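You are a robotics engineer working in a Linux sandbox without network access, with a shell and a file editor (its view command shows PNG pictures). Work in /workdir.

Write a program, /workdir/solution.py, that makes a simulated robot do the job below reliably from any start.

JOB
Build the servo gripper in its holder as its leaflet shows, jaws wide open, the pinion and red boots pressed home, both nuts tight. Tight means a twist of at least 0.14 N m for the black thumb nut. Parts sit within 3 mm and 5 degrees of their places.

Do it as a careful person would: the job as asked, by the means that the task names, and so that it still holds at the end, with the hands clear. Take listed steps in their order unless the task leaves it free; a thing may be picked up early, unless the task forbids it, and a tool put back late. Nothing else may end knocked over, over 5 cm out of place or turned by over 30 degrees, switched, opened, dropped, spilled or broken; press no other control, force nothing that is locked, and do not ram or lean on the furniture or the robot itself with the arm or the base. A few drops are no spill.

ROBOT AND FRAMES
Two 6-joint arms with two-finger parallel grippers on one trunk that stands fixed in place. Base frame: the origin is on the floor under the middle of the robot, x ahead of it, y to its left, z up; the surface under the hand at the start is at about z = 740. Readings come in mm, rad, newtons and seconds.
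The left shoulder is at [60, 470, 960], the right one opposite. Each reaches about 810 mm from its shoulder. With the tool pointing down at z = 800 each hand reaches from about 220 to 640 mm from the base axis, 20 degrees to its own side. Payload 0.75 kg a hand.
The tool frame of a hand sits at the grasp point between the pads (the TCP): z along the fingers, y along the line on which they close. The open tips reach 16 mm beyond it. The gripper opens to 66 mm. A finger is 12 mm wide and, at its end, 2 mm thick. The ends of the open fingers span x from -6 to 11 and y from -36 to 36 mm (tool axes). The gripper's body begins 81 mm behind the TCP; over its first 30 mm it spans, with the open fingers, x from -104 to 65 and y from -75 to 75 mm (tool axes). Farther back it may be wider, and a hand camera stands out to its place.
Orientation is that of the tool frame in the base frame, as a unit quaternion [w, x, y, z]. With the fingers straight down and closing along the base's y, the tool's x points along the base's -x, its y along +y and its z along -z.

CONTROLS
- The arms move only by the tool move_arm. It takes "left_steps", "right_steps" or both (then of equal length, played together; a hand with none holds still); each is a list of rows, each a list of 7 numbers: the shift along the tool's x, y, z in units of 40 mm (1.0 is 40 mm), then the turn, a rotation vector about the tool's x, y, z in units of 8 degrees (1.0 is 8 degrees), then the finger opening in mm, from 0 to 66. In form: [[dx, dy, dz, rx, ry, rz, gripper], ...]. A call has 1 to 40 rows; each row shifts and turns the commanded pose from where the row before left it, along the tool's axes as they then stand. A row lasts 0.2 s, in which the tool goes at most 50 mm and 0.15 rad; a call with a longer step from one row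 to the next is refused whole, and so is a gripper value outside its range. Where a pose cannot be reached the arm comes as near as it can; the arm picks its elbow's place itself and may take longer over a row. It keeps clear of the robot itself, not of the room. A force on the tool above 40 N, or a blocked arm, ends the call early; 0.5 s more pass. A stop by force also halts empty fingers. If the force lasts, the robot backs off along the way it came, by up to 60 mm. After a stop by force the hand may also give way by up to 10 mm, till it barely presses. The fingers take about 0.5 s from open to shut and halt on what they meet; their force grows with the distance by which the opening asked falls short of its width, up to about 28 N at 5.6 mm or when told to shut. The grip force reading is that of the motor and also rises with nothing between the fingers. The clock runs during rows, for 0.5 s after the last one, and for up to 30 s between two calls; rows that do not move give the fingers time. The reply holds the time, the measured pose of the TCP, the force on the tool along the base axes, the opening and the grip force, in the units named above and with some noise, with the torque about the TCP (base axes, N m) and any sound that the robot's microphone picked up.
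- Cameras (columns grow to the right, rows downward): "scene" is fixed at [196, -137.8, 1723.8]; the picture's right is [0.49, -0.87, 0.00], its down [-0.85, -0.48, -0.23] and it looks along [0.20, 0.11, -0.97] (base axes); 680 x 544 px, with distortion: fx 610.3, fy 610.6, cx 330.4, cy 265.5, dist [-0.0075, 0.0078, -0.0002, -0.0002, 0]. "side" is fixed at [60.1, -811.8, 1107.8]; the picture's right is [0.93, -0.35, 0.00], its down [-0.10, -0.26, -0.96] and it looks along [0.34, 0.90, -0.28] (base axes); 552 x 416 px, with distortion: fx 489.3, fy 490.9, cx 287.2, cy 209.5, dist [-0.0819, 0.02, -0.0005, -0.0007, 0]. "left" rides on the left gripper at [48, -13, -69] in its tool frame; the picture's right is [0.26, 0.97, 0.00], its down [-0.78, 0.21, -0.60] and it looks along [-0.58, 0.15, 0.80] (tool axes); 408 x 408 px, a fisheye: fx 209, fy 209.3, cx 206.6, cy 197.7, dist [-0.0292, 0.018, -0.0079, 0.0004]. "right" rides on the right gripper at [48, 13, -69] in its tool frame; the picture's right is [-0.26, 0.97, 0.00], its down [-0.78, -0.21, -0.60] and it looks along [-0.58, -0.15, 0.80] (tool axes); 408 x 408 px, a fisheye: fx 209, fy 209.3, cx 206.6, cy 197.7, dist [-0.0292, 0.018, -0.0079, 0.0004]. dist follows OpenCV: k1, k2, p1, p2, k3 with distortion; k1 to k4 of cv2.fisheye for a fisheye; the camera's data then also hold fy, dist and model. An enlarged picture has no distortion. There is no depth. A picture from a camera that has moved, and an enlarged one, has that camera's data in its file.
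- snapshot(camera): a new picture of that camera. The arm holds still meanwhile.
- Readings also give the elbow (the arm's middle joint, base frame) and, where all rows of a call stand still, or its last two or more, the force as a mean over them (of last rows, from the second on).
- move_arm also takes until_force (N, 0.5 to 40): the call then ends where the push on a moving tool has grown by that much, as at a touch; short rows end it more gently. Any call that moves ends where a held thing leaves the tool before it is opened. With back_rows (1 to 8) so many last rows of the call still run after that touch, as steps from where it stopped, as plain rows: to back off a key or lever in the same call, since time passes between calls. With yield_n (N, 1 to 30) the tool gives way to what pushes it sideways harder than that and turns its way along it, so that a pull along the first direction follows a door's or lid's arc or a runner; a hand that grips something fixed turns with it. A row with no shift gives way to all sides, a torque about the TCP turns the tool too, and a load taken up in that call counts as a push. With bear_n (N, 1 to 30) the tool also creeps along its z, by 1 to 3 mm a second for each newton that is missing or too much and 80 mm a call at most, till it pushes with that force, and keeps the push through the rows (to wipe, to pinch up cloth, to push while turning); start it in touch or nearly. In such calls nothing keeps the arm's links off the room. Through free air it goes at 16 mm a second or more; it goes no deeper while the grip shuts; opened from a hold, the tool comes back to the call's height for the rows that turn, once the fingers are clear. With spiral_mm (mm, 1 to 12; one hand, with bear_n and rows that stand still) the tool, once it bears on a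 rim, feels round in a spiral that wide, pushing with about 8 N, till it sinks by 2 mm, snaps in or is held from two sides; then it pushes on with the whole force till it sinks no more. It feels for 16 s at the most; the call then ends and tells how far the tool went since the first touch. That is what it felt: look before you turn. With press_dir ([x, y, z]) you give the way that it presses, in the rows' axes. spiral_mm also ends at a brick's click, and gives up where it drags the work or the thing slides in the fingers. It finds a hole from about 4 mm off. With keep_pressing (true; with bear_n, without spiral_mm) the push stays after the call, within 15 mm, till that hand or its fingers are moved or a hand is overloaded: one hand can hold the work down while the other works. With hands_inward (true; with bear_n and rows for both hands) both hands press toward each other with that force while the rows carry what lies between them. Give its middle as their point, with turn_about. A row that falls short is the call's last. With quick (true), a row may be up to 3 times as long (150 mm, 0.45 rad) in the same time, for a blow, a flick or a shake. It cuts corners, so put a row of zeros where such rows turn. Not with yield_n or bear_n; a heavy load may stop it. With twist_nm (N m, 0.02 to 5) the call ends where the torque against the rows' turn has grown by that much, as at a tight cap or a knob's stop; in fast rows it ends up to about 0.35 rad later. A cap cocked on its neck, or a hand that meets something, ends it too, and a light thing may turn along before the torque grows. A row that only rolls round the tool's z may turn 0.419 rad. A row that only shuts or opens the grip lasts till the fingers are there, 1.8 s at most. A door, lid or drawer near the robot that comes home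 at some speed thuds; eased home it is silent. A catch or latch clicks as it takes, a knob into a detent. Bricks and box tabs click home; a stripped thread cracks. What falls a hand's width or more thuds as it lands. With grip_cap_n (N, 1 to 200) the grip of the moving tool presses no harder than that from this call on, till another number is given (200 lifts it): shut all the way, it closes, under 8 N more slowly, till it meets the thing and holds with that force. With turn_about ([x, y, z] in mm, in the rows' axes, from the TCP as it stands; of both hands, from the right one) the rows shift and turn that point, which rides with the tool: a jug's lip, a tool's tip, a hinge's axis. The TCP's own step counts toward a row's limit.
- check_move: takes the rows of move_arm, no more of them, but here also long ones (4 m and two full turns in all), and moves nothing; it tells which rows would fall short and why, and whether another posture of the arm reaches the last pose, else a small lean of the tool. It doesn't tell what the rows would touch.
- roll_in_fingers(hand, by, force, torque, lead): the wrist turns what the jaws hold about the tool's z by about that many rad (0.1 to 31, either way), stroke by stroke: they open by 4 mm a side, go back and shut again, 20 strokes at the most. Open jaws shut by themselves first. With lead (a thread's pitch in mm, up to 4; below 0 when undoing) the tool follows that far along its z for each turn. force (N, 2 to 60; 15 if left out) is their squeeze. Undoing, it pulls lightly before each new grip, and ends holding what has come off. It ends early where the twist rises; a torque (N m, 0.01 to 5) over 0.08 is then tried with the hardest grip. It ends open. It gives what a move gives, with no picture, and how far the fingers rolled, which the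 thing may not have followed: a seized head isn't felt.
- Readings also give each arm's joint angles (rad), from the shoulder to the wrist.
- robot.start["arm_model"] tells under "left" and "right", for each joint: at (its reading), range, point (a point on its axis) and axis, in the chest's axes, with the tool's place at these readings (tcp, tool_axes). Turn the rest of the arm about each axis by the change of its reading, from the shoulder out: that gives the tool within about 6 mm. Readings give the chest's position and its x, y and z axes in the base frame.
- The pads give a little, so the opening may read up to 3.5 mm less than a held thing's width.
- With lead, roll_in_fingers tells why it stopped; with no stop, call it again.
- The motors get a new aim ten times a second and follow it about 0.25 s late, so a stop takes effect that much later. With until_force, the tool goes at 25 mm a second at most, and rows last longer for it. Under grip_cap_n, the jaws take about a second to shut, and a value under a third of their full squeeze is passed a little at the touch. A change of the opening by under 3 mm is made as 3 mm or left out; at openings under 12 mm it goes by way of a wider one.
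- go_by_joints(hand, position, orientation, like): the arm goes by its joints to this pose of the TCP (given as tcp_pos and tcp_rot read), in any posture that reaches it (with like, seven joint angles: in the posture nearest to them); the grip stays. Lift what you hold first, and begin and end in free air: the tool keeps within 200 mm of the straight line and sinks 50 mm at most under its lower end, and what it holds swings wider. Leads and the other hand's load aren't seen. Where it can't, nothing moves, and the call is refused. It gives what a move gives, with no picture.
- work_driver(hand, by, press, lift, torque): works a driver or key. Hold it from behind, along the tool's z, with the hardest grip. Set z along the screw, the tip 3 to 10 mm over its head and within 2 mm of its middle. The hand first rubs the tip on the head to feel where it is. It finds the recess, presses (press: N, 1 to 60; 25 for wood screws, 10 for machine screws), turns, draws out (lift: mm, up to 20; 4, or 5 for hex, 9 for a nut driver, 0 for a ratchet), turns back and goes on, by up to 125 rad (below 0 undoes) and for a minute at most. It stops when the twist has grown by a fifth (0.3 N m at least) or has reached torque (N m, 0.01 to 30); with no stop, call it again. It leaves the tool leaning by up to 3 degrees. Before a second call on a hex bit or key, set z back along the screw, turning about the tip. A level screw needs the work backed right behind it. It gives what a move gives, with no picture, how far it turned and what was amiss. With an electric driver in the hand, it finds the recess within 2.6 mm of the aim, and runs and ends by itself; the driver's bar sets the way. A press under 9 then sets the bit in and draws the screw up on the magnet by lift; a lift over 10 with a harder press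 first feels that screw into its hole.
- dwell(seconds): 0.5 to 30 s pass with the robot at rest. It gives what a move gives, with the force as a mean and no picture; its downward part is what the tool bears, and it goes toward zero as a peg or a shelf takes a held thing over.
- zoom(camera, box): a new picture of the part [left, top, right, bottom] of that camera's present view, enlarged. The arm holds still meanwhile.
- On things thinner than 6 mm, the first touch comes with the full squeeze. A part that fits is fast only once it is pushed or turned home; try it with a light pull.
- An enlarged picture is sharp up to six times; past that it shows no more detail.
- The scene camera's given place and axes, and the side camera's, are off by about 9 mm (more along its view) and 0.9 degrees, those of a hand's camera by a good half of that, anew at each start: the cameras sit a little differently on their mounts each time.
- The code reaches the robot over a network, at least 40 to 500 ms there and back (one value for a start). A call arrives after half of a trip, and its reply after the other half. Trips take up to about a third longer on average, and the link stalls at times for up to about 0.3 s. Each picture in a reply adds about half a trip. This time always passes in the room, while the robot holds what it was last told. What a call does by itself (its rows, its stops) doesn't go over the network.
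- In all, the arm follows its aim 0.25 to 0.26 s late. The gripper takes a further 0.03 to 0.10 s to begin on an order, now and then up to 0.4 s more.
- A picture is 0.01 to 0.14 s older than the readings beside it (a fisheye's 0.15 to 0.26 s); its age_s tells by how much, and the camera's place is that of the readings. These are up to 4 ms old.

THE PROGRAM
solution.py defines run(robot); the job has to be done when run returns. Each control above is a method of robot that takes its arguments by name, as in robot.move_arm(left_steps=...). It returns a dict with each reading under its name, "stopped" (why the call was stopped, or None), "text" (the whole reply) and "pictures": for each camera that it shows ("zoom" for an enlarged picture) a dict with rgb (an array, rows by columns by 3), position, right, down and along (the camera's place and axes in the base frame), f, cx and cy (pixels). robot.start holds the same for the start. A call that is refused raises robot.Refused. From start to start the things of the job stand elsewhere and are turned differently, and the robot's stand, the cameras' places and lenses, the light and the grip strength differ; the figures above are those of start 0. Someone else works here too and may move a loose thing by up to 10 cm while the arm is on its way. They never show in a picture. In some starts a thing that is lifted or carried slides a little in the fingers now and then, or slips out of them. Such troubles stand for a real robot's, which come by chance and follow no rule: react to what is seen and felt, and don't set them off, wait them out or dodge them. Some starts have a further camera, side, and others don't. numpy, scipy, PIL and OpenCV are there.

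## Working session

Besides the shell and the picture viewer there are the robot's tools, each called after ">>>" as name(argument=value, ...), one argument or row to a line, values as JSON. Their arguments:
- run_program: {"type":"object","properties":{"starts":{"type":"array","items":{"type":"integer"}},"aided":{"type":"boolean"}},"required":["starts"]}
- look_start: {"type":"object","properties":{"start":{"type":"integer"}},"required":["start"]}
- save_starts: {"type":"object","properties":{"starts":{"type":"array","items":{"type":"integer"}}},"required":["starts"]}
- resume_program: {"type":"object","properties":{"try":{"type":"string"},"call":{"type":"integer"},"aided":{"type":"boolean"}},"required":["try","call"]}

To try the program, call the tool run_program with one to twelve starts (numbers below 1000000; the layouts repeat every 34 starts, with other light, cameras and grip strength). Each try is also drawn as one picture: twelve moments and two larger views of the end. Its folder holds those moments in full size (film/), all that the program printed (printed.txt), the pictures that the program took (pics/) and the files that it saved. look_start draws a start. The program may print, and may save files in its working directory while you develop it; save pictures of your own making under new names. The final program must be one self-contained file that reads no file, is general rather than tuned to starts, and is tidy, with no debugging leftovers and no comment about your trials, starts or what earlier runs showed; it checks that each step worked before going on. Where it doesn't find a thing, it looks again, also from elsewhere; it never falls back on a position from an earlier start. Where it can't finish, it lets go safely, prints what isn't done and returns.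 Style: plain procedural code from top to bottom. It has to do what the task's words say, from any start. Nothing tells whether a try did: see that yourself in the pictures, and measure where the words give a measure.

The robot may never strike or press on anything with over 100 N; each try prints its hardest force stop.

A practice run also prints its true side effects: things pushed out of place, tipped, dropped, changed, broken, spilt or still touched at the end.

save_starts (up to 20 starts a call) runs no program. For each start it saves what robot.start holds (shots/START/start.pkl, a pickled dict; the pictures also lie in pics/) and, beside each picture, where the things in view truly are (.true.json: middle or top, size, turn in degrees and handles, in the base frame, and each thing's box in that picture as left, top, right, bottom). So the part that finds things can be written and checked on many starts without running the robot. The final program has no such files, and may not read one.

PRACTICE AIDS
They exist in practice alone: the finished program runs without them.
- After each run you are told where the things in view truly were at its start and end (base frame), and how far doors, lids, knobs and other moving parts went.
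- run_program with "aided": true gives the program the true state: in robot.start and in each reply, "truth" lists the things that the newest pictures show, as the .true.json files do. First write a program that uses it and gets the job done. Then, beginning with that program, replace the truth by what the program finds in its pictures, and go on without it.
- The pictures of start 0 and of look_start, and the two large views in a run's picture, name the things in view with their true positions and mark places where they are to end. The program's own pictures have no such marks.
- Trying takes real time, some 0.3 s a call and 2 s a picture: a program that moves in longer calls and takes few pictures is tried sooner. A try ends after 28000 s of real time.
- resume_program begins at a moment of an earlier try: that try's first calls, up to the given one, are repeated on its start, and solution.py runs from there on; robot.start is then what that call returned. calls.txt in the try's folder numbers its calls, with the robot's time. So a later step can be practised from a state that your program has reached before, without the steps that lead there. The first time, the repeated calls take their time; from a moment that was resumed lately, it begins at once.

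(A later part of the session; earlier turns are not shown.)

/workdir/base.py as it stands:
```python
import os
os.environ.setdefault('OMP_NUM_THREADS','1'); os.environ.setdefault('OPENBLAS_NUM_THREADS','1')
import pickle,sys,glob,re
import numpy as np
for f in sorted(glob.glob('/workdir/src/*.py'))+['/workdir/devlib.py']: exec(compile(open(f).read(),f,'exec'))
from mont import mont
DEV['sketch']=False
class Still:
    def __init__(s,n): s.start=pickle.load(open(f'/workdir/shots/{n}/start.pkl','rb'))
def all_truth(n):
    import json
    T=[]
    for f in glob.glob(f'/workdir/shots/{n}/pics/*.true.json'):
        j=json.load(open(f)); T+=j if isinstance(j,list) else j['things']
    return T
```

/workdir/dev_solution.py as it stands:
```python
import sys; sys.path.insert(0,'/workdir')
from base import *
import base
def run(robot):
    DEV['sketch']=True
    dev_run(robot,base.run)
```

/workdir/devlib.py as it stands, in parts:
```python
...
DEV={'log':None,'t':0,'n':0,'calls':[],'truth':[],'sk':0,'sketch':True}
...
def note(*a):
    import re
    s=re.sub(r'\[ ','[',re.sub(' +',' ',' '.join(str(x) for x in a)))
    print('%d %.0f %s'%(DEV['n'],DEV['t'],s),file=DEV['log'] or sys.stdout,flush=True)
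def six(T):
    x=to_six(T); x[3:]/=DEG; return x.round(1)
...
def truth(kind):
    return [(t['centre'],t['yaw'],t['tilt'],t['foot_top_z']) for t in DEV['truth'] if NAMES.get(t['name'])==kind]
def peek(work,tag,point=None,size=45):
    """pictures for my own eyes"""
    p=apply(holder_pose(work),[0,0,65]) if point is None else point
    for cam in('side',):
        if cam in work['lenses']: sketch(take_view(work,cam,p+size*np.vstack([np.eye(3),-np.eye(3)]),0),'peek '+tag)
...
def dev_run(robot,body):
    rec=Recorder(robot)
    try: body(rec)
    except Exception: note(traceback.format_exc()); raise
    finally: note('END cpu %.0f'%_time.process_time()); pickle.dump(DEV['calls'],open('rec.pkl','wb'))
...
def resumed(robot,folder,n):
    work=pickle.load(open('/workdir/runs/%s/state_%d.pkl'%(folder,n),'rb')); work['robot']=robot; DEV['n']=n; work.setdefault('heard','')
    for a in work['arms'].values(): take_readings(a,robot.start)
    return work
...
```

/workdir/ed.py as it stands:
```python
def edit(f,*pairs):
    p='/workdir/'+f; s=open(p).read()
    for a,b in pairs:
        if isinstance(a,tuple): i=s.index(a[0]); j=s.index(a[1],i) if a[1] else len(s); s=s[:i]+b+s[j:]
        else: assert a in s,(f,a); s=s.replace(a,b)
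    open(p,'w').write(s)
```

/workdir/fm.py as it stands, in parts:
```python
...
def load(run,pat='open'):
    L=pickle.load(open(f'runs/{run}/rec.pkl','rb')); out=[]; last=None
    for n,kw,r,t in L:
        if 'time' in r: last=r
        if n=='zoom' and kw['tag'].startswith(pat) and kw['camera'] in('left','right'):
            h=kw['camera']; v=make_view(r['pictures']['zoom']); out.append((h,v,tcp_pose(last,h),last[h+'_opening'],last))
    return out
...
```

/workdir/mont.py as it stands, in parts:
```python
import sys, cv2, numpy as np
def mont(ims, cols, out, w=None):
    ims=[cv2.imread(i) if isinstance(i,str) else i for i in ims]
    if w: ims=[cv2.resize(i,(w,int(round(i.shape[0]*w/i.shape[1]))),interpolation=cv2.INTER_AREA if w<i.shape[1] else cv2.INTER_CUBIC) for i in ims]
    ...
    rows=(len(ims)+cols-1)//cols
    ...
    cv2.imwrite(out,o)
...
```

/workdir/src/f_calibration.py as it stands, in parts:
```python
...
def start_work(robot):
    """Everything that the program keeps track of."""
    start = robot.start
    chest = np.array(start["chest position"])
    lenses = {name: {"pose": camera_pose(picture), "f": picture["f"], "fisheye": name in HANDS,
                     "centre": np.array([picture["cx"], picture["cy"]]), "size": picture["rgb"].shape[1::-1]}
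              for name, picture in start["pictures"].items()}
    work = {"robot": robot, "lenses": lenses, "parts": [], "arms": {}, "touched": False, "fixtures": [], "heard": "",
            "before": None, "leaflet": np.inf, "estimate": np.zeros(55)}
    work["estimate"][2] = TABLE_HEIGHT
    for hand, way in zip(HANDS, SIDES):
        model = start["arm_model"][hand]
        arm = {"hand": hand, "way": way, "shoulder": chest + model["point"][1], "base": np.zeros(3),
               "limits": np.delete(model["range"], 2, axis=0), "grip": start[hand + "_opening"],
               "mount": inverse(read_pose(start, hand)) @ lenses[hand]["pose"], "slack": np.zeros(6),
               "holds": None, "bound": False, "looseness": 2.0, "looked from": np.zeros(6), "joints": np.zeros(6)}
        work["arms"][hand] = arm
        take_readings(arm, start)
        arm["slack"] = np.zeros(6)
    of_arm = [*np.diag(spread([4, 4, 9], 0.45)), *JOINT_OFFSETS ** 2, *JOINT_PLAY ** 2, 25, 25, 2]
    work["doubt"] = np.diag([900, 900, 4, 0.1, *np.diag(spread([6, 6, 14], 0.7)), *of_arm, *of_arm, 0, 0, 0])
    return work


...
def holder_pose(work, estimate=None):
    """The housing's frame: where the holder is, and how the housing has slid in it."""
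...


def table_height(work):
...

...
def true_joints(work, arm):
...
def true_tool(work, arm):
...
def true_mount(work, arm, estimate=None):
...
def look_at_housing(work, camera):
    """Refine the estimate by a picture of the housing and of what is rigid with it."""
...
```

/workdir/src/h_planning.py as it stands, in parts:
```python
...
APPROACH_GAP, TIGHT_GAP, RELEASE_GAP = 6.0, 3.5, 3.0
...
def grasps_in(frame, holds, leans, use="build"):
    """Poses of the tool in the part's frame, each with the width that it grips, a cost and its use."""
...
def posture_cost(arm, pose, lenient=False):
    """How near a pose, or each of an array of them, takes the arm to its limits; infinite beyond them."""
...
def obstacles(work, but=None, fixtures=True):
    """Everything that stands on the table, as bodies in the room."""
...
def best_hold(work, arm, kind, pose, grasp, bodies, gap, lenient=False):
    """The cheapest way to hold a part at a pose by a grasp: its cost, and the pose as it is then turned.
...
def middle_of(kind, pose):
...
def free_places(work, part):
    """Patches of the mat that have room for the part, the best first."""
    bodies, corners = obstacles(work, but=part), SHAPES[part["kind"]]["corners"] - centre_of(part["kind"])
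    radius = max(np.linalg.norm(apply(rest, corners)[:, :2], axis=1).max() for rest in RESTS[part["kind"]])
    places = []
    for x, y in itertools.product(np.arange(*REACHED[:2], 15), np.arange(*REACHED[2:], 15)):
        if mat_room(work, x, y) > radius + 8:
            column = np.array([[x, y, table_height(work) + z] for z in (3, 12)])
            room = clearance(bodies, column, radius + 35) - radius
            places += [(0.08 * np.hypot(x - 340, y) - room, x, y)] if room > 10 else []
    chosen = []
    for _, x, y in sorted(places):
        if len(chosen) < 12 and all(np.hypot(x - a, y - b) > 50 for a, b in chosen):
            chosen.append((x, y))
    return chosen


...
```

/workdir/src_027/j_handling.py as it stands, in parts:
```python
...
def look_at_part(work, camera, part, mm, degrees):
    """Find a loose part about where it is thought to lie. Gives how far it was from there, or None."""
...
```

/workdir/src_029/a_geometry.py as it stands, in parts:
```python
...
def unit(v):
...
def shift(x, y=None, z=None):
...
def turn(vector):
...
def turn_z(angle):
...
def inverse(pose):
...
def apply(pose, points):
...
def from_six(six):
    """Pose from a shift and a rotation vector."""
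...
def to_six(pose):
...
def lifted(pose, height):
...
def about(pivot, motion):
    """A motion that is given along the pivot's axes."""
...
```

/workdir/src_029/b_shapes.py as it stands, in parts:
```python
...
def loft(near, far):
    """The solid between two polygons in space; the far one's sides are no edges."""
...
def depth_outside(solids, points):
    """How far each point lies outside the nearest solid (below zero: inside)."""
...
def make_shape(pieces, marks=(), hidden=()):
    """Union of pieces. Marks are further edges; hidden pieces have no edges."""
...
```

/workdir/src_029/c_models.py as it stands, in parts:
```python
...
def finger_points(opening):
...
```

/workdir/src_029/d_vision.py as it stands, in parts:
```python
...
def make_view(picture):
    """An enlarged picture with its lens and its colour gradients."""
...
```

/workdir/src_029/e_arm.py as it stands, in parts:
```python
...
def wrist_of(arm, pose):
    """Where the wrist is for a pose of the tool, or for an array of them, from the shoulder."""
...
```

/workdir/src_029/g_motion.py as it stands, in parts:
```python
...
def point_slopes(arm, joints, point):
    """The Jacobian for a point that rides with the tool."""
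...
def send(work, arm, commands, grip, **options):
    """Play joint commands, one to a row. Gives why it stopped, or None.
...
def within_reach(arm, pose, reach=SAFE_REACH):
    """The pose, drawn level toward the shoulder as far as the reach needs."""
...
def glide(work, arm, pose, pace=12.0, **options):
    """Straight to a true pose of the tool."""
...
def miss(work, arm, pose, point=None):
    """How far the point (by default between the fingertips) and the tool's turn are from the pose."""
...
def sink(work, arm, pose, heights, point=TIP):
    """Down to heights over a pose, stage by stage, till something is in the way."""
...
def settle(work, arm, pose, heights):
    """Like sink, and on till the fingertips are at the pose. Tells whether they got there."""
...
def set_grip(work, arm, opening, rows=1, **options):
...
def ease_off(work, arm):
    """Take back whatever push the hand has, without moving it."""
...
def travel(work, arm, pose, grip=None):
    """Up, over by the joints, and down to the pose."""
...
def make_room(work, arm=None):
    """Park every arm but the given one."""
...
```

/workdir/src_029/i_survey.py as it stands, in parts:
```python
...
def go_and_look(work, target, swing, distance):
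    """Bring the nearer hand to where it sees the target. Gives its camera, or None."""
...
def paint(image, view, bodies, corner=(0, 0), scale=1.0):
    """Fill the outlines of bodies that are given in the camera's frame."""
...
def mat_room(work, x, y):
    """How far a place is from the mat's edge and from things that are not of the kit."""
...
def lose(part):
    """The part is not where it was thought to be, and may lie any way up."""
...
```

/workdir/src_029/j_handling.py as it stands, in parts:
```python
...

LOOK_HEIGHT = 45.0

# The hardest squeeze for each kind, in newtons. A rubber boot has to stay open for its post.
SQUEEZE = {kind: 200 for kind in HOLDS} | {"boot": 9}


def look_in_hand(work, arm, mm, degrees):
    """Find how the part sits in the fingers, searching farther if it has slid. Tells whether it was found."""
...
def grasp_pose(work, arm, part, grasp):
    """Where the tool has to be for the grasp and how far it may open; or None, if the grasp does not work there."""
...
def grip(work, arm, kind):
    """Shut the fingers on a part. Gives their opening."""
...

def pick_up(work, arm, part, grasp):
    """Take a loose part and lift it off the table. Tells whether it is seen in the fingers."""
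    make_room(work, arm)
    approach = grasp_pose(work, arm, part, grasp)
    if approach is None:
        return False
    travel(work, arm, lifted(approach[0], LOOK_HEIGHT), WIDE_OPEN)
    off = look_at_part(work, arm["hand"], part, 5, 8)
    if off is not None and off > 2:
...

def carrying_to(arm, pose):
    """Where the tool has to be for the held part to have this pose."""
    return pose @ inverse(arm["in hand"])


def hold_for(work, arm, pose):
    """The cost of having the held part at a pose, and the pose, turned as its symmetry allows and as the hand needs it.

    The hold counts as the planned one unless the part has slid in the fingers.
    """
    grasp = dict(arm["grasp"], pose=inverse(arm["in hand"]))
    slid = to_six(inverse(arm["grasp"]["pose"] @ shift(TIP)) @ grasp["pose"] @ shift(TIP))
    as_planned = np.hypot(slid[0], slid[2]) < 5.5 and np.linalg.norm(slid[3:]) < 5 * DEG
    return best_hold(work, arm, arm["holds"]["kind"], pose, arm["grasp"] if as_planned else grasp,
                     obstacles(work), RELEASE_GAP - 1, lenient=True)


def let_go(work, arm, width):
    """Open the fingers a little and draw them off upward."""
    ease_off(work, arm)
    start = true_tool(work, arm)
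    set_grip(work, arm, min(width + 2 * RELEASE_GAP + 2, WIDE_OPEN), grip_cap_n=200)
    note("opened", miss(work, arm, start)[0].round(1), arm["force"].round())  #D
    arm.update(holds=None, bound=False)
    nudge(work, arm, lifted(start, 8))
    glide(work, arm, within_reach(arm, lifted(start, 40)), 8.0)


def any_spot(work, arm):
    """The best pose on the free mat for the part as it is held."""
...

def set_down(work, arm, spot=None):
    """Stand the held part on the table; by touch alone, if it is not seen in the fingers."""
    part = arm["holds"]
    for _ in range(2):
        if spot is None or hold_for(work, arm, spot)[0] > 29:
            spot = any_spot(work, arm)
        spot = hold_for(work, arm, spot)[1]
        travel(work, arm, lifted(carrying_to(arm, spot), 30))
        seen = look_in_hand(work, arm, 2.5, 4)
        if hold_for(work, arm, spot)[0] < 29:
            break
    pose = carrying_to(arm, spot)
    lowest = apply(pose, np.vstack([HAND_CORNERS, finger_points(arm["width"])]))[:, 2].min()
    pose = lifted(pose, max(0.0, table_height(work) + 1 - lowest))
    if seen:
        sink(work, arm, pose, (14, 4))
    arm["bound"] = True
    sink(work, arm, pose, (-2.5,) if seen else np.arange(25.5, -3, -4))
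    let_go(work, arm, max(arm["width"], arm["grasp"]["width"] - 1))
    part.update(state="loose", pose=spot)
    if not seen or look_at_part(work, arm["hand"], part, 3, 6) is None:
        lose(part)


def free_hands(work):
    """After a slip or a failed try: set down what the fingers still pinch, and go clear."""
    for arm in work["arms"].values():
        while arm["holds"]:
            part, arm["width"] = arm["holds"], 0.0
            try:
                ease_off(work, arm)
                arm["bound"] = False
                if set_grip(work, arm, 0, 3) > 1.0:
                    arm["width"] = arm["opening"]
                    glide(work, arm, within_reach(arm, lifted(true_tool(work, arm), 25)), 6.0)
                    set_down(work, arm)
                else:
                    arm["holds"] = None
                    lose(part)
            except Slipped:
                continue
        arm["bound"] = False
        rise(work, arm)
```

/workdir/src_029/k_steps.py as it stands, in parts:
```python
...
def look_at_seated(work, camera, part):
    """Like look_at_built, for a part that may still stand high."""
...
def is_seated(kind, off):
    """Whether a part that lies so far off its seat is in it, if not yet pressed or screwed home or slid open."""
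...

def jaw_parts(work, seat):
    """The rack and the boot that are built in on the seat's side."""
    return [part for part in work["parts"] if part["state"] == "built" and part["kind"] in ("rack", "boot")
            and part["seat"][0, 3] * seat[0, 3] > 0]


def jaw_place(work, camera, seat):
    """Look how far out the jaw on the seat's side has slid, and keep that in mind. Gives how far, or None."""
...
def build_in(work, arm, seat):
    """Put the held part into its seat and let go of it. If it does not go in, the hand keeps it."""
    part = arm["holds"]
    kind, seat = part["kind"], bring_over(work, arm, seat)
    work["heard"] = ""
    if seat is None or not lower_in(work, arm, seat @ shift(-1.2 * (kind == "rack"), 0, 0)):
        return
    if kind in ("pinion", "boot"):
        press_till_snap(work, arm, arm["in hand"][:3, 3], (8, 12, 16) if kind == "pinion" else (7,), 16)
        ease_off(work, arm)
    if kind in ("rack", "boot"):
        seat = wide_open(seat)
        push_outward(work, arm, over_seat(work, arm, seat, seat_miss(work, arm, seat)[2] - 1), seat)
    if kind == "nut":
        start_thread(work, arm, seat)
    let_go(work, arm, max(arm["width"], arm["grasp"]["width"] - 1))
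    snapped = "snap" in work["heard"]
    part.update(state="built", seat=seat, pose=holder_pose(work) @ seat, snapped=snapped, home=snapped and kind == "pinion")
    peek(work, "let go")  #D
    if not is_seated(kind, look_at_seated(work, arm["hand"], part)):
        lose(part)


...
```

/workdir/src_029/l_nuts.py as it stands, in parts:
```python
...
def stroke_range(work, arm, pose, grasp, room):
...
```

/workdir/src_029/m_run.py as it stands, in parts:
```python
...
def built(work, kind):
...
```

```bash
cd /workdir && python3 - <<'E'
from ed import edit
edit('src/j_handling.py',
 (('def pick_up(','def carrying_to'),'''def hover_over(work, arm, part, grasp):
    """Bring the hand over a loose part and look where it lies now. Gives the grasp's pose and opening, or None."""
    approach = grasp_pose(work, arm, part, grasp)
    for _ in range(3):
        if approach is None:
            break
        travel(work, arm, lifted(approach[0], LOOK_HEIGHT), WIDE_OPEN)
        off = look_at_part(work, arm["hand"], part, 5, 8)
        if off is not None and off > 2:
            off = look_at_part(work, arm["hand"], part, 1.5, 3)
        if off is None:
            lose(part)
            break
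        approach = grasp_pose(work, arm, part, grasp)
        if approach is not None and np.linalg.norm(miss(work, arm, approach[0])[1]) < 35 * DEG:
            return approach
    return None


def squared_up(in_hand):
    """A box that is gripped askew turns till its nearest face lies against a pad."""
    normal = max([*in_hand[:3, :3].T, *-in_hand[:3, :3].T], key=lambda normal: normal[1])
    return about(shift(TIP), turn(unit(np.cross(normal, [0, 1, 0])) * np.arccos(min(normal[1], 1)))) @ in_hand


def pick_up(work, arm, part, grasp):
    """Take a loose part and lift it off the table. Tells whether it is seen in the fingers."""
    make_room(work, arm)
    approach = hover_over(work, arm, part, grasp)
    if approach is None:
        return False
    pose, opening = approach
    glide(work, arm, lifted(pose, 24), 6.0, grip=opening)
    if settle(work, arm, pose, (14, 5, 0)):
        look_at_part(work, arm["hand"], part, 1.5, 3)
        width = grip(work, arm, part["kind"])
        note("gripped", width, grasp["width"], truth(part["kind"]))  #D
        if max(grasp["width"] * (1 if grasp["use"] == "build" else 0.6) - 5.5, 0.3) < width < grasp["width"] + 1.5:
            slip = to_six(inverse(true_tool(work, arm) @ shift(TIP)) @ part["pose"] @ grasp["pose"] @ shift(TIP))
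            note("slip", six(from_six(slip)))  #D
            in_hand = about(shift(TIP), from_six(slip * ALONG_PADS)) @ inverse(grasp["pose"])
            arm.update({"holds": part, "width": width, "grasp": grasp, "best found": 0.0,
                        "in hand": squared_up(in_hand) if width < grasp["width"] - 4 else in_hand})
            part["state"] = "held"
            glide(work, arm, lifted(true_tool(work, arm), 25), 6.0)
            return look_in_hand(work, arm, 1.0, 1.5)
        set_grip(work, arm, opening)
    glide(work, arm, within_reach(arm, lifted(true_tool(work, arm), 30)), 8.0)
    lose(part)
    return False


'''),
 ('LOOK_HEIGHT = 45.0\n','''LOOK_HEIGHT = 45.0

# The shifts and turns of the tool frame in which a part can slide between the pads.
ALONG_PADS = np.array([1, 0, 1, 0, 1, 0])
'''),
 (('    grasp = dict(arm["grasp"], pose=inverse(arm["in hand"]))','def let_go'),'''    grasp = arm["grasp"]
    slid = to_six(inverse(grasp["pose"] @ shift(TIP)) @ inverse(arm["in hand"]) @ shift(TIP))
    if np.linalg.norm(slid[[3, 5]]) < 11 * DEG:
        slid = slid * ALONG_PADS
    if np.linalg.norm(slid[:3]) > 5.5 or np.linalg.norm(slid[3:]) > 5 * DEG:
        grasp = dict(grasp, pose=grasp["pose"] @ about(shift(TIP), from_six(slid)))
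    return best_hold(work, arm, arm["holds"]["kind"], pose, grasp, obstacles(work), RELEASE_GAP - 1, lenient=True)


'''),
 (('def set_down(','def free_hands'),'''def lower_onto(work, arm, spot, seen):
    """Lower the held part onto a spot of the table. Tells whether it got there or met something on the way."""
    pose = carrying_to(arm, spot)
    lowest = apply(pose, np.vstack([HAND_CORNERS, finger_points(arm["width"])]))[:, 2].min()
    pose = lifted(pose, max(0.0, table_height(work) + 1 - lowest))
    if seen:
        sink(work, arm, pose, (14, 4))
    arm["bound"] = True
    sink(work, arm, pose, (-2.5,) if seen else np.arange(25.5, -3, -4))
    return arm["force"][2] > 7 or miss(work, arm, pose)[0][2] > -5


def set_down(work, arm, spot=None):
    """Stand the held part on the table; by touch alone, if it is not seen in the fingers."""
    part = arm["holds"]
    for tries_left in (3, 2, 1, 0):
        if spot is None or hold_for(work, arm, spot)[0] > 29:
            spot = any_spot(work, arm)
        spot = hold_for(work, arm, spot)[1]
        travel(work, arm, lifted(carrying_to(arm, spot), 30))
        seen = look_in_hand(work, arm, 2.5, 4)
        if tries_left > 1 and hold_for(work, arm, spot)[0] > 29:
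            continue
        if lower_onto(work, arm, spot, seen) or not tries_left:
            break
        note("SET DOWN SHORT", six(spot))  #D
        work["shunned"].append(middle_of(part["kind"], spot)[:2])
        arm["bound"], spot = False, None
    let_go(work, arm, max(arm["width"], arm["grasp"]["width"] - 1))
    part.update(state="loose", pose=spot)
    if not seen or look_at_part(work, arm["hand"], part, 3, 6) is None:
        lose(part)


'''),
)
edit('src/f_calibration.py',('"before": None, "leaflet"','"shunned": [], "before": None, "leaflet"'))
edit('src/h_planning.py',
 ('        if mat_room(work, x, y) > radius + 8:','        if mat_room(work, x, y) > radius + 8 and all(np.hypot(x - a, y - b) > 45 for a, b in work["shunned"]):'),
)
edit('src/k_steps.py',
 ('''def jaw_parts(''','''def confirm_seated(work, arm, part):
    """Like look_at_seated. Where the first view has the part off its seat, two more views have their say."""
    offs = [look_at_seated(work, arm["hand"], part)]
    for swing in () if is_seated(part["kind"], offs[0]) else (35, -35):
        camera = go_and_look(work, (holder_pose(work) @ part["seat"])[:3, 3], swing, 100)
        offs.append(look_at_seated(work, camera, part) if camera else None)
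    seen = [off for off in offs if off is not None]
    return np.median(seen, axis=0) if len(seen) > len(offs) / 2 else None


def jaw_parts('''),
 ('if not is_seated(kind, look_at_seated(work, arm["hand"], part)):','if not is_seated(kind, confirm_seated(work, arm, part)):'),
)
E
cat > t51.py <<'E'
from base import *
import time,base
work=pickle.load(open(f'runs/029_start19/state_1512.pkl','rb'))
work['estimate']=np.append(work['estimate'],[0,0,0])
work['parts']=[p for p in work['parts'] if p['state']=='built']; work['fixtures']=[]; work['leaflet']=np.inf
print(work['estimate'][:4],[(h,a['base']) for h,a in work['arms'].items()],[p['seat'][:3,3] for p in work['parts'] if p['kind']=='rack'])
part=max(built(work,'nut'),key=lambda p:(holder_pose(work)@p['seat'])[0,3])
for h in (0,2,4):
  pose=lifted(holder_pose(work)@part['seat'],h)
  for x,z in ((2,10),(3.8,11),(3.8,11.5)):
    for g in grasps_in(np.eye(4),[(x,0,z,0,21.4,0)],np.arange(37.5,51,2.5))[::2]:
      out=[]
      for arm in work['arms'].values():
        for room in (2.0,3.0):
          r=stroke_range(work,arm,pose,g,room)
          if len(r)>4:
            re=[np.linalg.norm(wrist_of(arm,pose@turn_z(a)@g['pose'])) for a in r]
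            out.append('%s%.0f: %.0f deg %.0f..%.0f (%.0f under 591)'%(arm['hand'][0],room,len(r)*2.5-2.5,min(re),max(re),2.5*np.sum(np.array(re)<591)-2.5))
      if out: print(h,x,z,round(np.arccos(-g['pose'][2,2])/DEG,1),' | '.join(out))
E
python3 t51.py
```

```text
[582.2   -4.43 737.73  -1.58] [('left', array([ 3.19,  2.42, -0.68])), ('right', array([-0.79,  0.75, -0.97]))] [array([-40.29,   0.  ,  49.  ]), array([40.54,  0.  , 49.  ])]
0 2 10 40.0 r2: 22 deg 592..597 (-2 under 591) | r3: 12 deg 592..597 (-2 under 591)
0 2 10 42.5 l2: 10 deg 590..595 (0 under 591) | r2: 12 deg 585..593 (10 under 591)
0 3.8 11 40.0 r2: 25 deg 594..598 (-2 under 591) | r3: 25 deg 594..598 (-2 under 591)
0 3.8 11 42.5 l2: 12 deg 592..597 (-2 under 591) | l3: 10 deg 592..597 (-2 under 591) | r2: 18 deg 587..597 (10 under 591) | r3: 15 deg 587..597 (8 under 591)
0 3.8 11 45.0 l2: 10 deg 586..593 (8 under 591) | r2: 10 deg 581..588 (10 under 591)
0 3.8 11.5 40.0 r2: 25 deg 594..598 (-2 under 591) | r3: 25 deg 594..598 (-2 under 591)
0 3.8 11.5 42.5 l2: 18 deg 592..597 (-2 under 591) | l3: 12 deg 592..597 (-2 under 591) | r2: 20 deg 587..597 (12 under 591) | r3: 18 deg 587..597 (10 under 591)
0 3.8 11.5 45.0 l2: 12 deg 585..593 (10 under 591) | r2: 12 deg 580..588 (12 under 591)
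2 2 10 40.0 r2: 30 deg 592..598 (-2 under 591) | r3: 30 deg 592..598 (-2 under 591)
2 2 10 42.5 l2: 32 deg 590..598 (10 under 591) | l3: 15 deg 590..598 (2 under 591) | r2: 42 deg 585..598 (30 under 591) | r3: 18 deg 585..595 (12 under 591)
2 2 10 45.0 l2: 10 deg 584..591 (10 under 591) | r2: 10 deg 579..586 (10 under 591)
2 3.8 11 40.0 r2: 25 deg 594..598 (-2 under 591) | r3: 25 deg 594..598 (-2 under 591)
2 3.8 11 42.5 l2: 28 deg 592..597 (-2 under 591) | l3: 28 deg 592..597 (-2 under 591) | r2: 40 deg 587..597 (25 under 591) | r3: 40 deg 587..597 (25 under 591)
2 3.8 11 45.0 l2: 18 deg 585..595 (12 under 591) | l3: 15 deg 585..595 (10 under 591) | r2: 22 deg 580..596 (18 under 591) | r3: 15 deg 580..590 (15 under 591)
2 3.8 11.5 40.0 r2: 25 deg 594..598 (-2 under 591) | r3: 25 deg 594..598 (-2 under 591)
2 3.8 11.5 42.5 l2: 28 deg 592..597 (-2 under 591) | l3: 28 deg 592..597 (-2 under 591) | r2: 40 deg 587..597 (25 under 591) | r3: 40 deg 587..597 (25 under 591)
2 3.8 11.5 45.0 l2: 38 deg 585..595 (28 under 591) | l3: 15 deg 585..595 (10 under 591) | r2: 42 deg 580..596 (38 under 591) | r3: 18 deg 580..590 (18 under 591)
2 3.8 11.5 47.5 l2: 10 deg 579..586 (10 under 591) | r2: 10 deg 574..581 (10 under 591)
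4 2 10 40.0 r2: 30 deg 592..598 (-2 under 591) | r3: 30 deg 592..598 (-2 under 591)
4 2 10 42.5 l2: 32 deg 590..598 (10 under 591) | l3: 32 deg 590..598 (10 under 591) | r2: 42 deg 585..598 (30 under 591) | r3: 42 deg 585..598 (30 under 591)
4 2 10 45.0 l2: 42 deg 583..596 (32 under 591) | l3: 15 deg 584..593 (12 under 591) | r2: 50 deg 578..595 (40 under 591) | r3: 15 deg 578..589 (15 under 591)
4 3.8 11 40.0 r2: 22 deg 594..598 (-2 under 591) | r3: 22 deg 594..598 (-2 under 591)
4 3.8 11 42.5 l2: 28 deg 592..597 (-2 under 591) | l3: 28 deg 592..597 (-2 under 591) | r2: 40 deg 587..597 (25 under 591) | r3: 40 deg 587..597 (25 under 591)
4 3.8 11 45.0 l2: 40 deg 585..596 (28 under 591) | l3: 40 deg 585..596 (28 under 591) | r2: 50 deg 580..597 (40 under 591) | r3: 50 deg 580..597 (40 under 591)
4 3.8 11 47.5 l2: 20 deg 578..592 (18 under 591) | l3: 10 deg 579..584 (10 under 591) | r2: 20 deg 573..587 (20 under 591) | r3: 10 deg 574..579 (10 under 591)
4 3.8 11.5 40.0 r2: 22 deg 594..598 (-2 under 591) | r3: 22 deg 594..598 (-2 under 591)
4 3.8 11.5 42.5 l2: 28 deg 592..597 (-2 under 591) | l3: 28 deg 592..597 (-2 under 591) | r2: 40 deg 587..597 (25 under 591) | r3: 40 deg 587..597 (25 under 591)
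4 3.8 11.5 45.0 l2: 40 deg 585..596 (28 under 591) | l3: 40 deg 585..596 (28 under 591) | r2: 50 deg 580..597 (40 under 591) | r3: 50 deg 580..597 (40 under 591)
4 3.8 11.5 47.5 l2: 48 deg 578..595 (40 under 591) | l3: 15 deg 579..589 (15 under 591) | r2: 55 deg 573..594 (50 under 591) | r3: 15 deg 574..584 (15 under 591)
```

```bash
cd /workdir && cat > solution.py <<'E'
import sys; sys.path.insert(0,'/workdir')
from base import *
import base
def body(robot):
    work=resumed(robot,'029_start19',357)
    work['estimate']=np.append(work['estimate'],[0,0,0]); D=np.zeros((55,55)); D[:52,:52]=work['doubt']; work['doubt']=D; work['shunned']=[]
    arm=work['arms']['right']; make_room(work,arm)
    for nut,lean,heading in ((1,50,30),(1,50,22),(1,47,30),(1,55,30),(1,50,66),(1,50,38)):
        def tool(h):
            p=apply(holder_pose(work),[0,33*nut,65])
            return shift(p)@turn_z(heading*DEG)@lifted(grasps_in(np.eye(4),[(2,0,10,0,21.4,0)],np.array([lean]))[0]['pose'],h)
        if posture_cost(arm,tool(0))==np.inf: note('skip'); continue
        travel(work,arm,tool(36),30.4); look_at_housing(work,'right')
        for p in built(work,'rack'): jaw_place(work,'right',p['seat'])
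        settle(work,arm,tool(16),(6,0))
        arm['bound']=True; q=true_joints(work,arm); step=np.eye(6)[1]*-1.5/point_slopes(arm,q,TIP)[2,1]
        c0=arm['joints']+arm['slack']; c0[1]=arm['joints'][1]+FRICTION_BAND[1]
        for k in range(1,22):
            send(work,arm,[c0+step*k],30.4)
            t=true_tool(work,arm); posts=np.vstack([apply(holder_pose(work)@p['seat'],POST_EDGES) for p in built(work,'rack')]); P=apply(inverse(t),posts); P[:,1]=np.abs(P[:,1])-15.2
            d=np.array([depth_outside(FINGERS[1]['solids'],x[None])[0] for x in P])
            note('PROBE',lean,heading,k,'h %.1f room %.1f'%(-miss(work,arm,tool(0))[0][2],d.min()),P[d.argmin()].round(1),arm['force'].round())
            if arm['force'][2]>11 or -miss(work,arm,tool(0))[0][2]<-5: break
        peek(work,'probe'); ease_off(work,arm); arm['bound']=False; glide(work,arm,tool(36),6.0)
def run(robot):
    DEV['sketch']=True
    dev_run(robot,body)
E
```

```text
(no output)
```

>>> resume_program(
  try="029_start19",
  call=357,
  aided=true,
)

```text
start 19: the program ran to its end; ended at 616 s after 185 calls; force stops 0; side effects: none; picture: runs/030_start19/film.png
truly, at the start (base frame, mm): gripper servo middle [426.0, -51.0, 761.0], turned -155.0 degrees; guide plate middle [653.0, 136.0, 746.0], turned -76.0 degrees; gripper cover middle [514.0, -184.0, 744.0], turned -46.0 degrees; rack jaw middle [492.0, 122.0, 765.0], turned -114.0 degrees; rack jaw middle [433.0, 118.0, 765.0], turned -98.0 degrees; pinion middle [681.0, -106.0, 752.0], turned -152.0 degrees; finger boot middle [570.0, -105.0, 749.0], turned -153.0 degrees; black thumb nut middle [390.0, 11.0, 748.0], turned -119.0 degrees; finger boot middle [388.0, -183.0, 749.0], turned 49.0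 degrees; black thumb nut middle [378.0, 163.0, 748.0], turned 36.0 degrees; battery middle [386.0, -275.0, 747.0], turned -93.0 degrees; battery middle [428.0, -275.0, 747.0], turned -86.0 degrees; yellow gear motor middle [505.0, -275.0, 751.0], turned -90.0 degrees; bumper middle [403.0, -385.0, 749.0], turned -96.0 degrees; rover wheel middle [506.0, -355.0, 771.0], turned 0.0 degrees; gripper housing middle [585.0, -5.0, 778.0], turned -90.0 degrees
truly, at the end (base frame, mm): gripper servo middle [584.0, -15.0, 769.0], turned -90.0 degrees; guide plate middle [584.0, -5.0, 792.0], turned -90.0 degrees; gripper cover middle [514.0, -184.0, 744.0], turned -46.0 degrees; rack jaw middle [578.0, 11.0, 814.0], turned 90.0 degrees; rack jaw middle [590.0, -19.0, 814.0], turned -91.0 degrees; pinion middle [584.0, -5.0, 798.0], turned -120.0 degrees; finger boot middle [570.0, -105.0, 749.0], turned -153.0 degrees; black thumb nut middle [390.0, 11.0, 748.0], turned -119.0 degrees; finger boot middle [388.0, -183.0, 749.0], turned 49.0 degrees; black thumb nut middle [378.0, 163.0, 748.0], turned 36.0 degrees; gripper housing middle [585.0, -5.0, 778.0], turned -90.0 degrees; leaflet middle [821.0, -29.0, 873.0], turned -90.0 degrees; yellow gear motor middle [505.0, -275.0, 751.0], turned -90.0 degrees; controller deck middle [646.0, -296.0, 750.0], turned -93.0 degrees; battery middle [428.0, -275.0, 747.0], turned -86.0 degrees; battery middle [386.0, -275.0, 747.0], turned -93.0 degrees
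```

```bash
cd /workdir && cp dev_solution.py solution.py; grep -E "PROBE|skip|built" runs/030_start19/log.txt | awk '{ if ($0 ~ /PROBE/) { if ($10+0 < 2.5) print } else print }' | cut -d' ' -f3- | cut -c1-100 | head -90
```

```text
built rack right found 0.64 n 197 [0.3 0.1 0.3 -0.2 -0.3 0. ]
built rack right found 0.64 n 151 [-0.4 0.3 0.5 0.1 0. -0.2]
PROBE 50 30 7 h 3.8 room -0.4 [24.7 10.8 -31.4] [-3. -2. 4.]
PROBE 50 30 8 h 1.4 room -2.5 [22.7 10.6 -32.3] [-10. -10. 4.]
PROBE 50 30 9 h 0.3 room -3.4 [21.8 9.8 -32.7] [-0. -0. 3.]
PROBE 50 30 10 h 0.1 room -3.6 [21.8 9.8 -32.8] [-0. 0. 4.]
PROBE 50 30 11 h -0.1 room -3.7 [21.7 9.7 -32.9] [-6. -5. 4.]
PROBE 50 30 12 h -0.0 room -3.8 [21.9 9.7 -33.3] [-1. -1. 4.]
PROBE 50 30 13 h -0.3 room -4.0 [21.7 9.8 -33.5] [-5. -5. 6.]
PROBE 50 30 14 h -0.4 room -4.2 [21.6 9.7 -33.7] [-6. -6. 6.]
PROBE 50 30 15 h -1.6 room -5.4 [19.7 10.8 -33.3] [-11. -12. 7.]
PROBE 50 30 16 h -2.1 room -5.9 [19.8 10.4 -34.2] [-12. -12. 7.]
PROBE 50 30 17 h -2.2 room -5.7 [19.9 10.2 -34.3] [-5. -5. 6.]
PROBE 50 30 18 h -2.7 room -5.4 [19.7 9.9 -34.6] [-5. -5. 8.]
PROBE 50 30 19 h -3.4 room -5.2 [19.6 9.7 -35.4] [-11. -11. 8.]
PROBE 50 30 20 h -3.4 room -5.1 [19.6 9.6 -35.5] [4. 3. 8.]
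PROBE 50 30 21 h -3.5 room -5.0 [19.6 9.5 -35.6] [3. 2. 8.]
built rack right found 0.61 n 206 [-0.2 0.3 0.3 -0.3 -0.3 0.1]
built rack right found 0.62 n 191 [0. -0.2 0.3 0.3 -0.1 -0.5]
PROBE 50 22 4 h 5.3 room 0.4 [25.4 15.4 -31.1] [-8. -9. 3.]
PROBE 50 22 5 h 4.9 room 0.2 [25.3 14.5 -31.3] [-5. -6. 4.]
PROBE 50 22 6 h 4.7 room 0.0 [23.5 15.3 -29.5] [-4. -5. 4.]
PROBE 50 22 7 h 5.0 room 0.2 [23.7 14.9 -29.4] [-0. -0. 4.]
PROBE 50 22 8 h 3.7 room -1.0 [24.4 14.3 -32. ] [-1. -1. 3.]
PROBE 50 22 9 h 3.5 room -1.1 [24.3 14.1 -32.1] [-4. -4. 4.]
PROBE 50 22 10 h 3.4 room -1.1 [22.6 15.1 -30.1] [-4. -4. 6.]
PROBE 50 22 11 h 3.3 room -1.2 [22.7 14.9 -30.3] [-6. -6. 7.]
PROBE 50 22 12 h 2.7 room -1.7 [22.7 14.9 -31.1] [-11. -12. 8.]
PROBE 50 22 13 h 2.7 room -1.7 [22.8 14.9 -31.1] [-8. -9. 8.]
PROBE 50 22 14 h 2.8 room -1.7 [22.8 14.8 -31.2] [0. 0. 8.]
PROBE 50 22 15 h 2.2 room -1.9 [22.8 14.7 -31.5] [-9. -9. 9.]
PROBE 50 22 16 h 1.9 room -2.4 [22.9 15.1 -32.2] [-2. -0. 10.]
PROBE 50 22 17 h 1.8 room -2.6 [23. 15. -32.9] [4. 5. 9.]
PROBE 50 22 18 h 1.4 room -2.9 [22.7 14.9 -32.9] [-6. -6. 10.]
PROBE 50 22 19 h 1.4 room -2.8 [22.7 14.8 -32.8] [-2. -1. 10.]
PROBE 50 22 20 h 1.5 room -2.8 [22.7 14.8 -32.9] [-3. -2. 11.]
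built rack right found 0.68 n 189 [-0.3 0.2 0.5 -0.3 -0.5 -0.2]
built rack right found 0.64 n 135 [0.1 -0.2 0.4 0.3 -0. -0.6]
PROBE 47 30 9 h 4.1 room 2.2 [23.6 10.9 -26.3] [-6. -6. 3.]
PROBE 47 30 10 h 4.2 room 2.2 [24.9 12.5 -27.8] [-2. -1. 4.]
PROBE 47 30 11 h 3.3 room 1.3 [23.1 10.6 -27.2] [-3. -4. 4.]
PROBE 47 30 12 h -1.6 room -3.2 [18.4 8.9 -28.7] [-15. -13. 3.]
PROBE 47 30 13 h -1.8 room -3.4 [18.3 8.8 -28.9] [-10. -10. 4.]
PROBE 47 30 14 h -2.0 room -3.6 [18.2 8.6 -29.1] [-10. -10. 5.]
PROBE 47 30 15 h -1.8 room -3.5 [19.7 11.3 -30.6] [1. 3. 4.]
PROBE 47 30 16 h -3.1 room -4.5 [19.2 10.8 -31.4] [-14. -13. 4.]
PROBE 47 30 17 h -3.3 room -4.7 [19.1 10.5 -31.6] [-1. -2. 6.]
PROBE 47 30 18 h -4.1 room -5.4 [19.7 11.5 -33.3] [-10. -11. 5.]
PROBE 47 30 19 h -4.3 room -5.6 [19.6 11.3 -33.5] [-5. -6. 5.]
PROBE 47 30 20 h -4.7 room -6.1 [19.5 11.3 -34.1] [-5. -5. 7.]
PROBE 47 30 21 h -5.1 room -6.3 [19.3 11. -34.2] [-3. -3. 6.]
built rack right found 0.67 n 187 [0.2 -0.1 0.8 -0.4 -0.3 -0.4]
built rack right found 0.66 n 201 [-0.4 -0.6 0.7 0.4 0.2 -0.5]
PROBE 55 30 4 h 6.0 room -2.1 [23.4 9.3 -32.7] [-9. -10. 5.]
PROBE 55 30 5 h 6.1 room -2.1 [23.5 8.8 -32.8] [-6. -7. 5.]
PROBE 55 30 6 h 5.2 room -3.0 [22.8 8.4 -33.3] [-3. -3. 4.]
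PROBE 55 30 7 h 4.4 room -3.7 [22.2 8.5 -33.9] [-2. -2. 4.]
PROBE 55 30 8 h 3.9 room -4.1 [21.9 8.6 -34. ] [-5. -6. 5.]
PROBE 55 30 9 h 3.6 room -4.2 [20.6 10.1 -32.4] [-9. -11. 6.]
PROBE 55 30 10 h 3.6 room -4.2 [20.6 9.9 -32.5] [-6. -6. 6.]
PROBE 55 30 11 h 3.4 room -4.5 [20.5 9.7 -32.8] [-6. -7. 8.]
PROBE 55 30 12 h 3.5 room -4.6 [20.7 9.6 -33.1] [-1. -1. 8.]
PROBE 55 30 13 h 3.1 room -4.8 [20.6 9.5 -33.3] [-6. -10. 9.]
PROBE 55 30 14 h 3.0 room -4.9 [20.6 9.4 -33.6] [-6. -6. 10.]
PROBE 55 30 15 h 2.9 room -5.0 [20.6 9.5 -33.8] [-4. -4. 9.]
PROBE 55 30 16 h 2.3 room -5.4 [19.2 10.5 -32.7] [-8. -10. 11.]
PROBE 55 30 17 h 2.0 room -5.6 [19.1 10.4 -32.9] [-7. -8. 11.]
PROBE 55 30 18 h 2.2 room -5.6 [19.2 10.5 -33.1] [0. -1. 9.]
PROBE 55 30 19 h 1.8 room -5.9 [19.1 10.4 -33.5] [-7. -8. 12.]
built rack right found 0.69 n 194 [-0. 0. 0.4 -0.2 -0.6 -0.3]
built rack right found 0.66 n 104 [0.6 -1.1 0.6 0.1 0.1 -0.8]
PROBE 50 66 8 h 4.7 room -0.0 [25.4 6.7 -32. ] [-13. -8. 3.]
PROBE 50 66 9 h 1.9 room -1.8 [24.4 7.6 -34.3] [-8. -6. 3.]
PROBE 50 66 10 h -0.2 room -2.8 [22.8 7.3 -35.6] [-7. -5. 3.]
PROBE 50 66 11 h 0.3 room -3.0 [23.3 7.5 -35.8] [1. 1. 3.]
PROBE 50 66 12 h -2.6 room -3.0 [22.4 7.5 -35.2] [-4. -3. 2.]
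PROBE 50 66 13 h -2.6 room -3.5 [22.6 8. -35.8] [9. 4. 4.]
PROBE 50 66 14 h -3.0 room -3.5 [22.5 8. -35.9] [2. 1. 3.]
PROBE 50 66 15 h -3.0 room -3.4 [22.5 7.9 -35.8] [3. 2. 4.]
PROBE 50 66 16 h -3.0 room -3.4 [22.5 7.9 -35.9] [3. 1. 5.]
PROBE 50 66 17 h -3.1 room -3.5 [22.4 8. -36.1] [15. 7. 5.]
PROBE 50 66 18 h -3.3 room -3.2 [22.3 7.7 -36.1] [-2. -1. 5.]
PROBE 50 66 19 h -3.4 room -2.1 [22.3 6.6 -35.8] [-10. -5. 7.]
PROBE 50 66 20 h -3.2 room -1.9 [22.4 6.4 -36.2] [8. 4. 7.]
PROBE 50 66 21 h -3.1 room -2.2 [22.5 6.7 -36.3] [4. 0. 8.]
built rack right found 0.67 n 197 [0.1 0.1 0.4 -0.4 -0.6 -0.3]
built rack right found 0.64 n 186 [-1.1 -0.8 0.3 0.2 -0. -0.8]
PROBE 50 38 9 h 6.1 room 1.1 [25.4 3.4 -30. ] [1. -1. 2.]
PROBE 50 38 10 h 4.8 room 0.1 [25.5 5. -32. ] [-6. -5. 4.]
PROBE 50 38 11 h 4.4 room -0.3 [25.3 4.9 -32.5] [-4. -3. 4.]
```

```bash
cd /workdir && cat pic.py | head -30; ls runs/030_start19/pics | head -5; ls runs/030_start19/pics | wc -l;  ls runs/030_start19/dbg | head -8
```

```text
import glob,os,sys
from mont import mont
r=sys.argv[1]
fs=sorted(glob.glob(f'runs/{r}/pics/*_zoom.png'),key=lambda f:int(os.path.basename(f).split('_')[0]))
calls=[int(l.split()[0]) for l in open(f'runs/{r}/calls.txt') if 'zoom' in l]
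C=[int(c) for c in sys.argv[2:]]
mont([fs[calls.index(c)] for c in C],min(3,len(C)),'v/a.png',420)
398_zoom.json
398_zoom.png
400_zoom.json
400_zoom.png
401_zoom.json
50
0359_001_refine.jpg
0360_002_built.jpg
0361_003_built.jpg
0385_004_peek_probe.jpg
0389_005_refine.jpg
0390_006_built.jpg
0391_007_built.jpg
0415_008_peek_probe.jpg
```

```bash
cd /workdir && cat > t57.py <<'E'
from base import *
import json
from PIL import Image
work=pickle.load(open('runs/029_start19/state_357.pkl','rb')); work['estimate']=np.append(work['estimate'],[0,0,0])
C=pickle.load(open('runs/029_start19/rec.pkl','rb'))
fs=sorted(glob.glob('runs/029_start19/pics/*_zoom.png'),key=lambda f:int(os.path.basename(f).split('_')[0]))
Z=[(n,c) for n,c in enumerate(C) if c[0]=='zoom']
def finger(side,cut):
    mirror = np.array([1, side, 1])
    tip = np.array([[-0.9, 0, 16], [9.3, 0, 16], [9.3, 0.1, 16], [-0.9, 0.1, 16]])
    middle = np.array([[-14.4, 3.7, -22], [16.3, 3.7, -22], [16.3, 19.4, -22], [-14.4, 19.4, -22]])
    root = [(16.3, -22), (25, -31), (28, -38), (27, -44), (21, -50), (21, -81), (-22, -81), (-22, -45), (-14.4, -22)]
    root = np.array([[min(x,cut) if y<5 else x, y, z] for x, z in root for y in (4.5, 15, 24)])
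    return make_shape([loft(tip * mirror, middle * mirror)], hidden=[{"corners": root * mirror}])
ims=[]; op=66
picks=[]
for (n,c),f in zip(Z,fs):
    if c[1]['camera']=='right':
        b=c[1]['box']; op=[r[2]['right_opening'] for r in C[:n] if 'right_opening' in r[2]][-1]
        if b[3]>300 and op<35 and len(picks)<2 and (not picks or n>picks[-1][0]+200): picks.append((n,c,f,op))
for n,c,f,op in picks:
    p=dict(c[2]['pictures']['zoom'],rgb=np.array(Image.open(f))[...,:3]); v=make_view(p); arm=work['arms']['right']; tool=inverse(true_mount(work,arm))
    im=(255*(v['rgb'][...,::-1]/255)**.55).astype(np.uint8).copy()
    for cut,col in((99,(0,0,255)),(19,(0,255,255))):
        m=paint(np.zeros(im.shape[:2],np.uint8),v,[(finger(s,cut),tool@shift(0,s*op/2,0)) for s in SIDES])
        cv2.drawContours(im,cv2.findContours(m,cv2.RETR_LIST,cv2.CHAIN_APPROX_NONE)[0],-1,col,1)
    ims.append(cv2.resize(im,(520,520)))
cv2.imwrite('v/a.png',np.hstack(ims))
E
python3 t57.py
```

```text
Traceback (most recent call last):
  File "/workdir/t57.py", line 28, in <module>
    cv2.imwrite('v/a.png',np.hstack(ims))
                          ~~~~~~~~~^^^^^
ValueError: need at least one array to concatenate
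```

View /workdir/v/a.png

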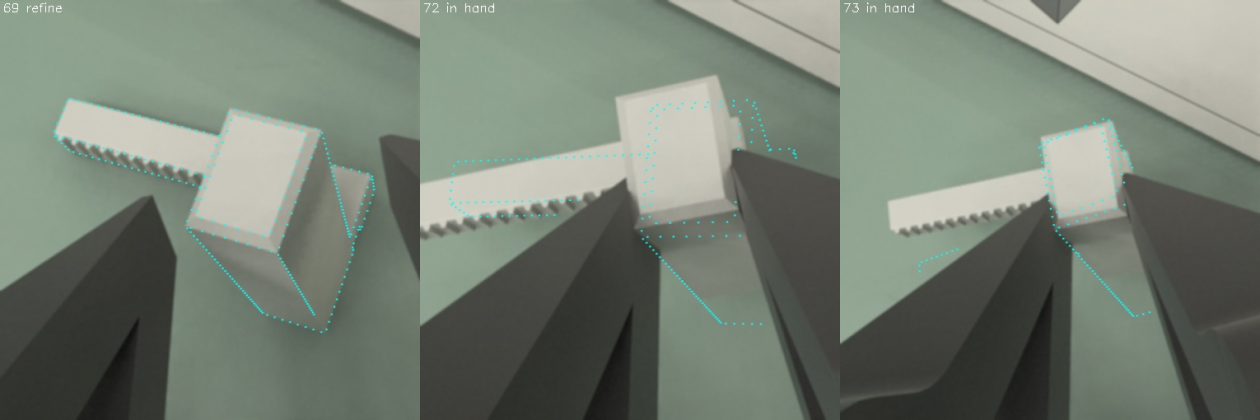

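```bash
cd /workdir && sed -i 's/if b\[3\]>300 and op<35 and len(picks)<2 and (not picks or n>picks\[-1\]\[0\]+200): picks.append((n,c,f,op))/if op<55: picks.append((n,c,f,op))/; s/^for n,c,f,op in picks:/for n,c,f,op in sorted(picks,key=lambda p:-p[1][1]["box"][3])[:4:3]:/' t57.py && rm v/a.png && python3 t57.py && ls v/a.png
```

```text
v/a.png
```

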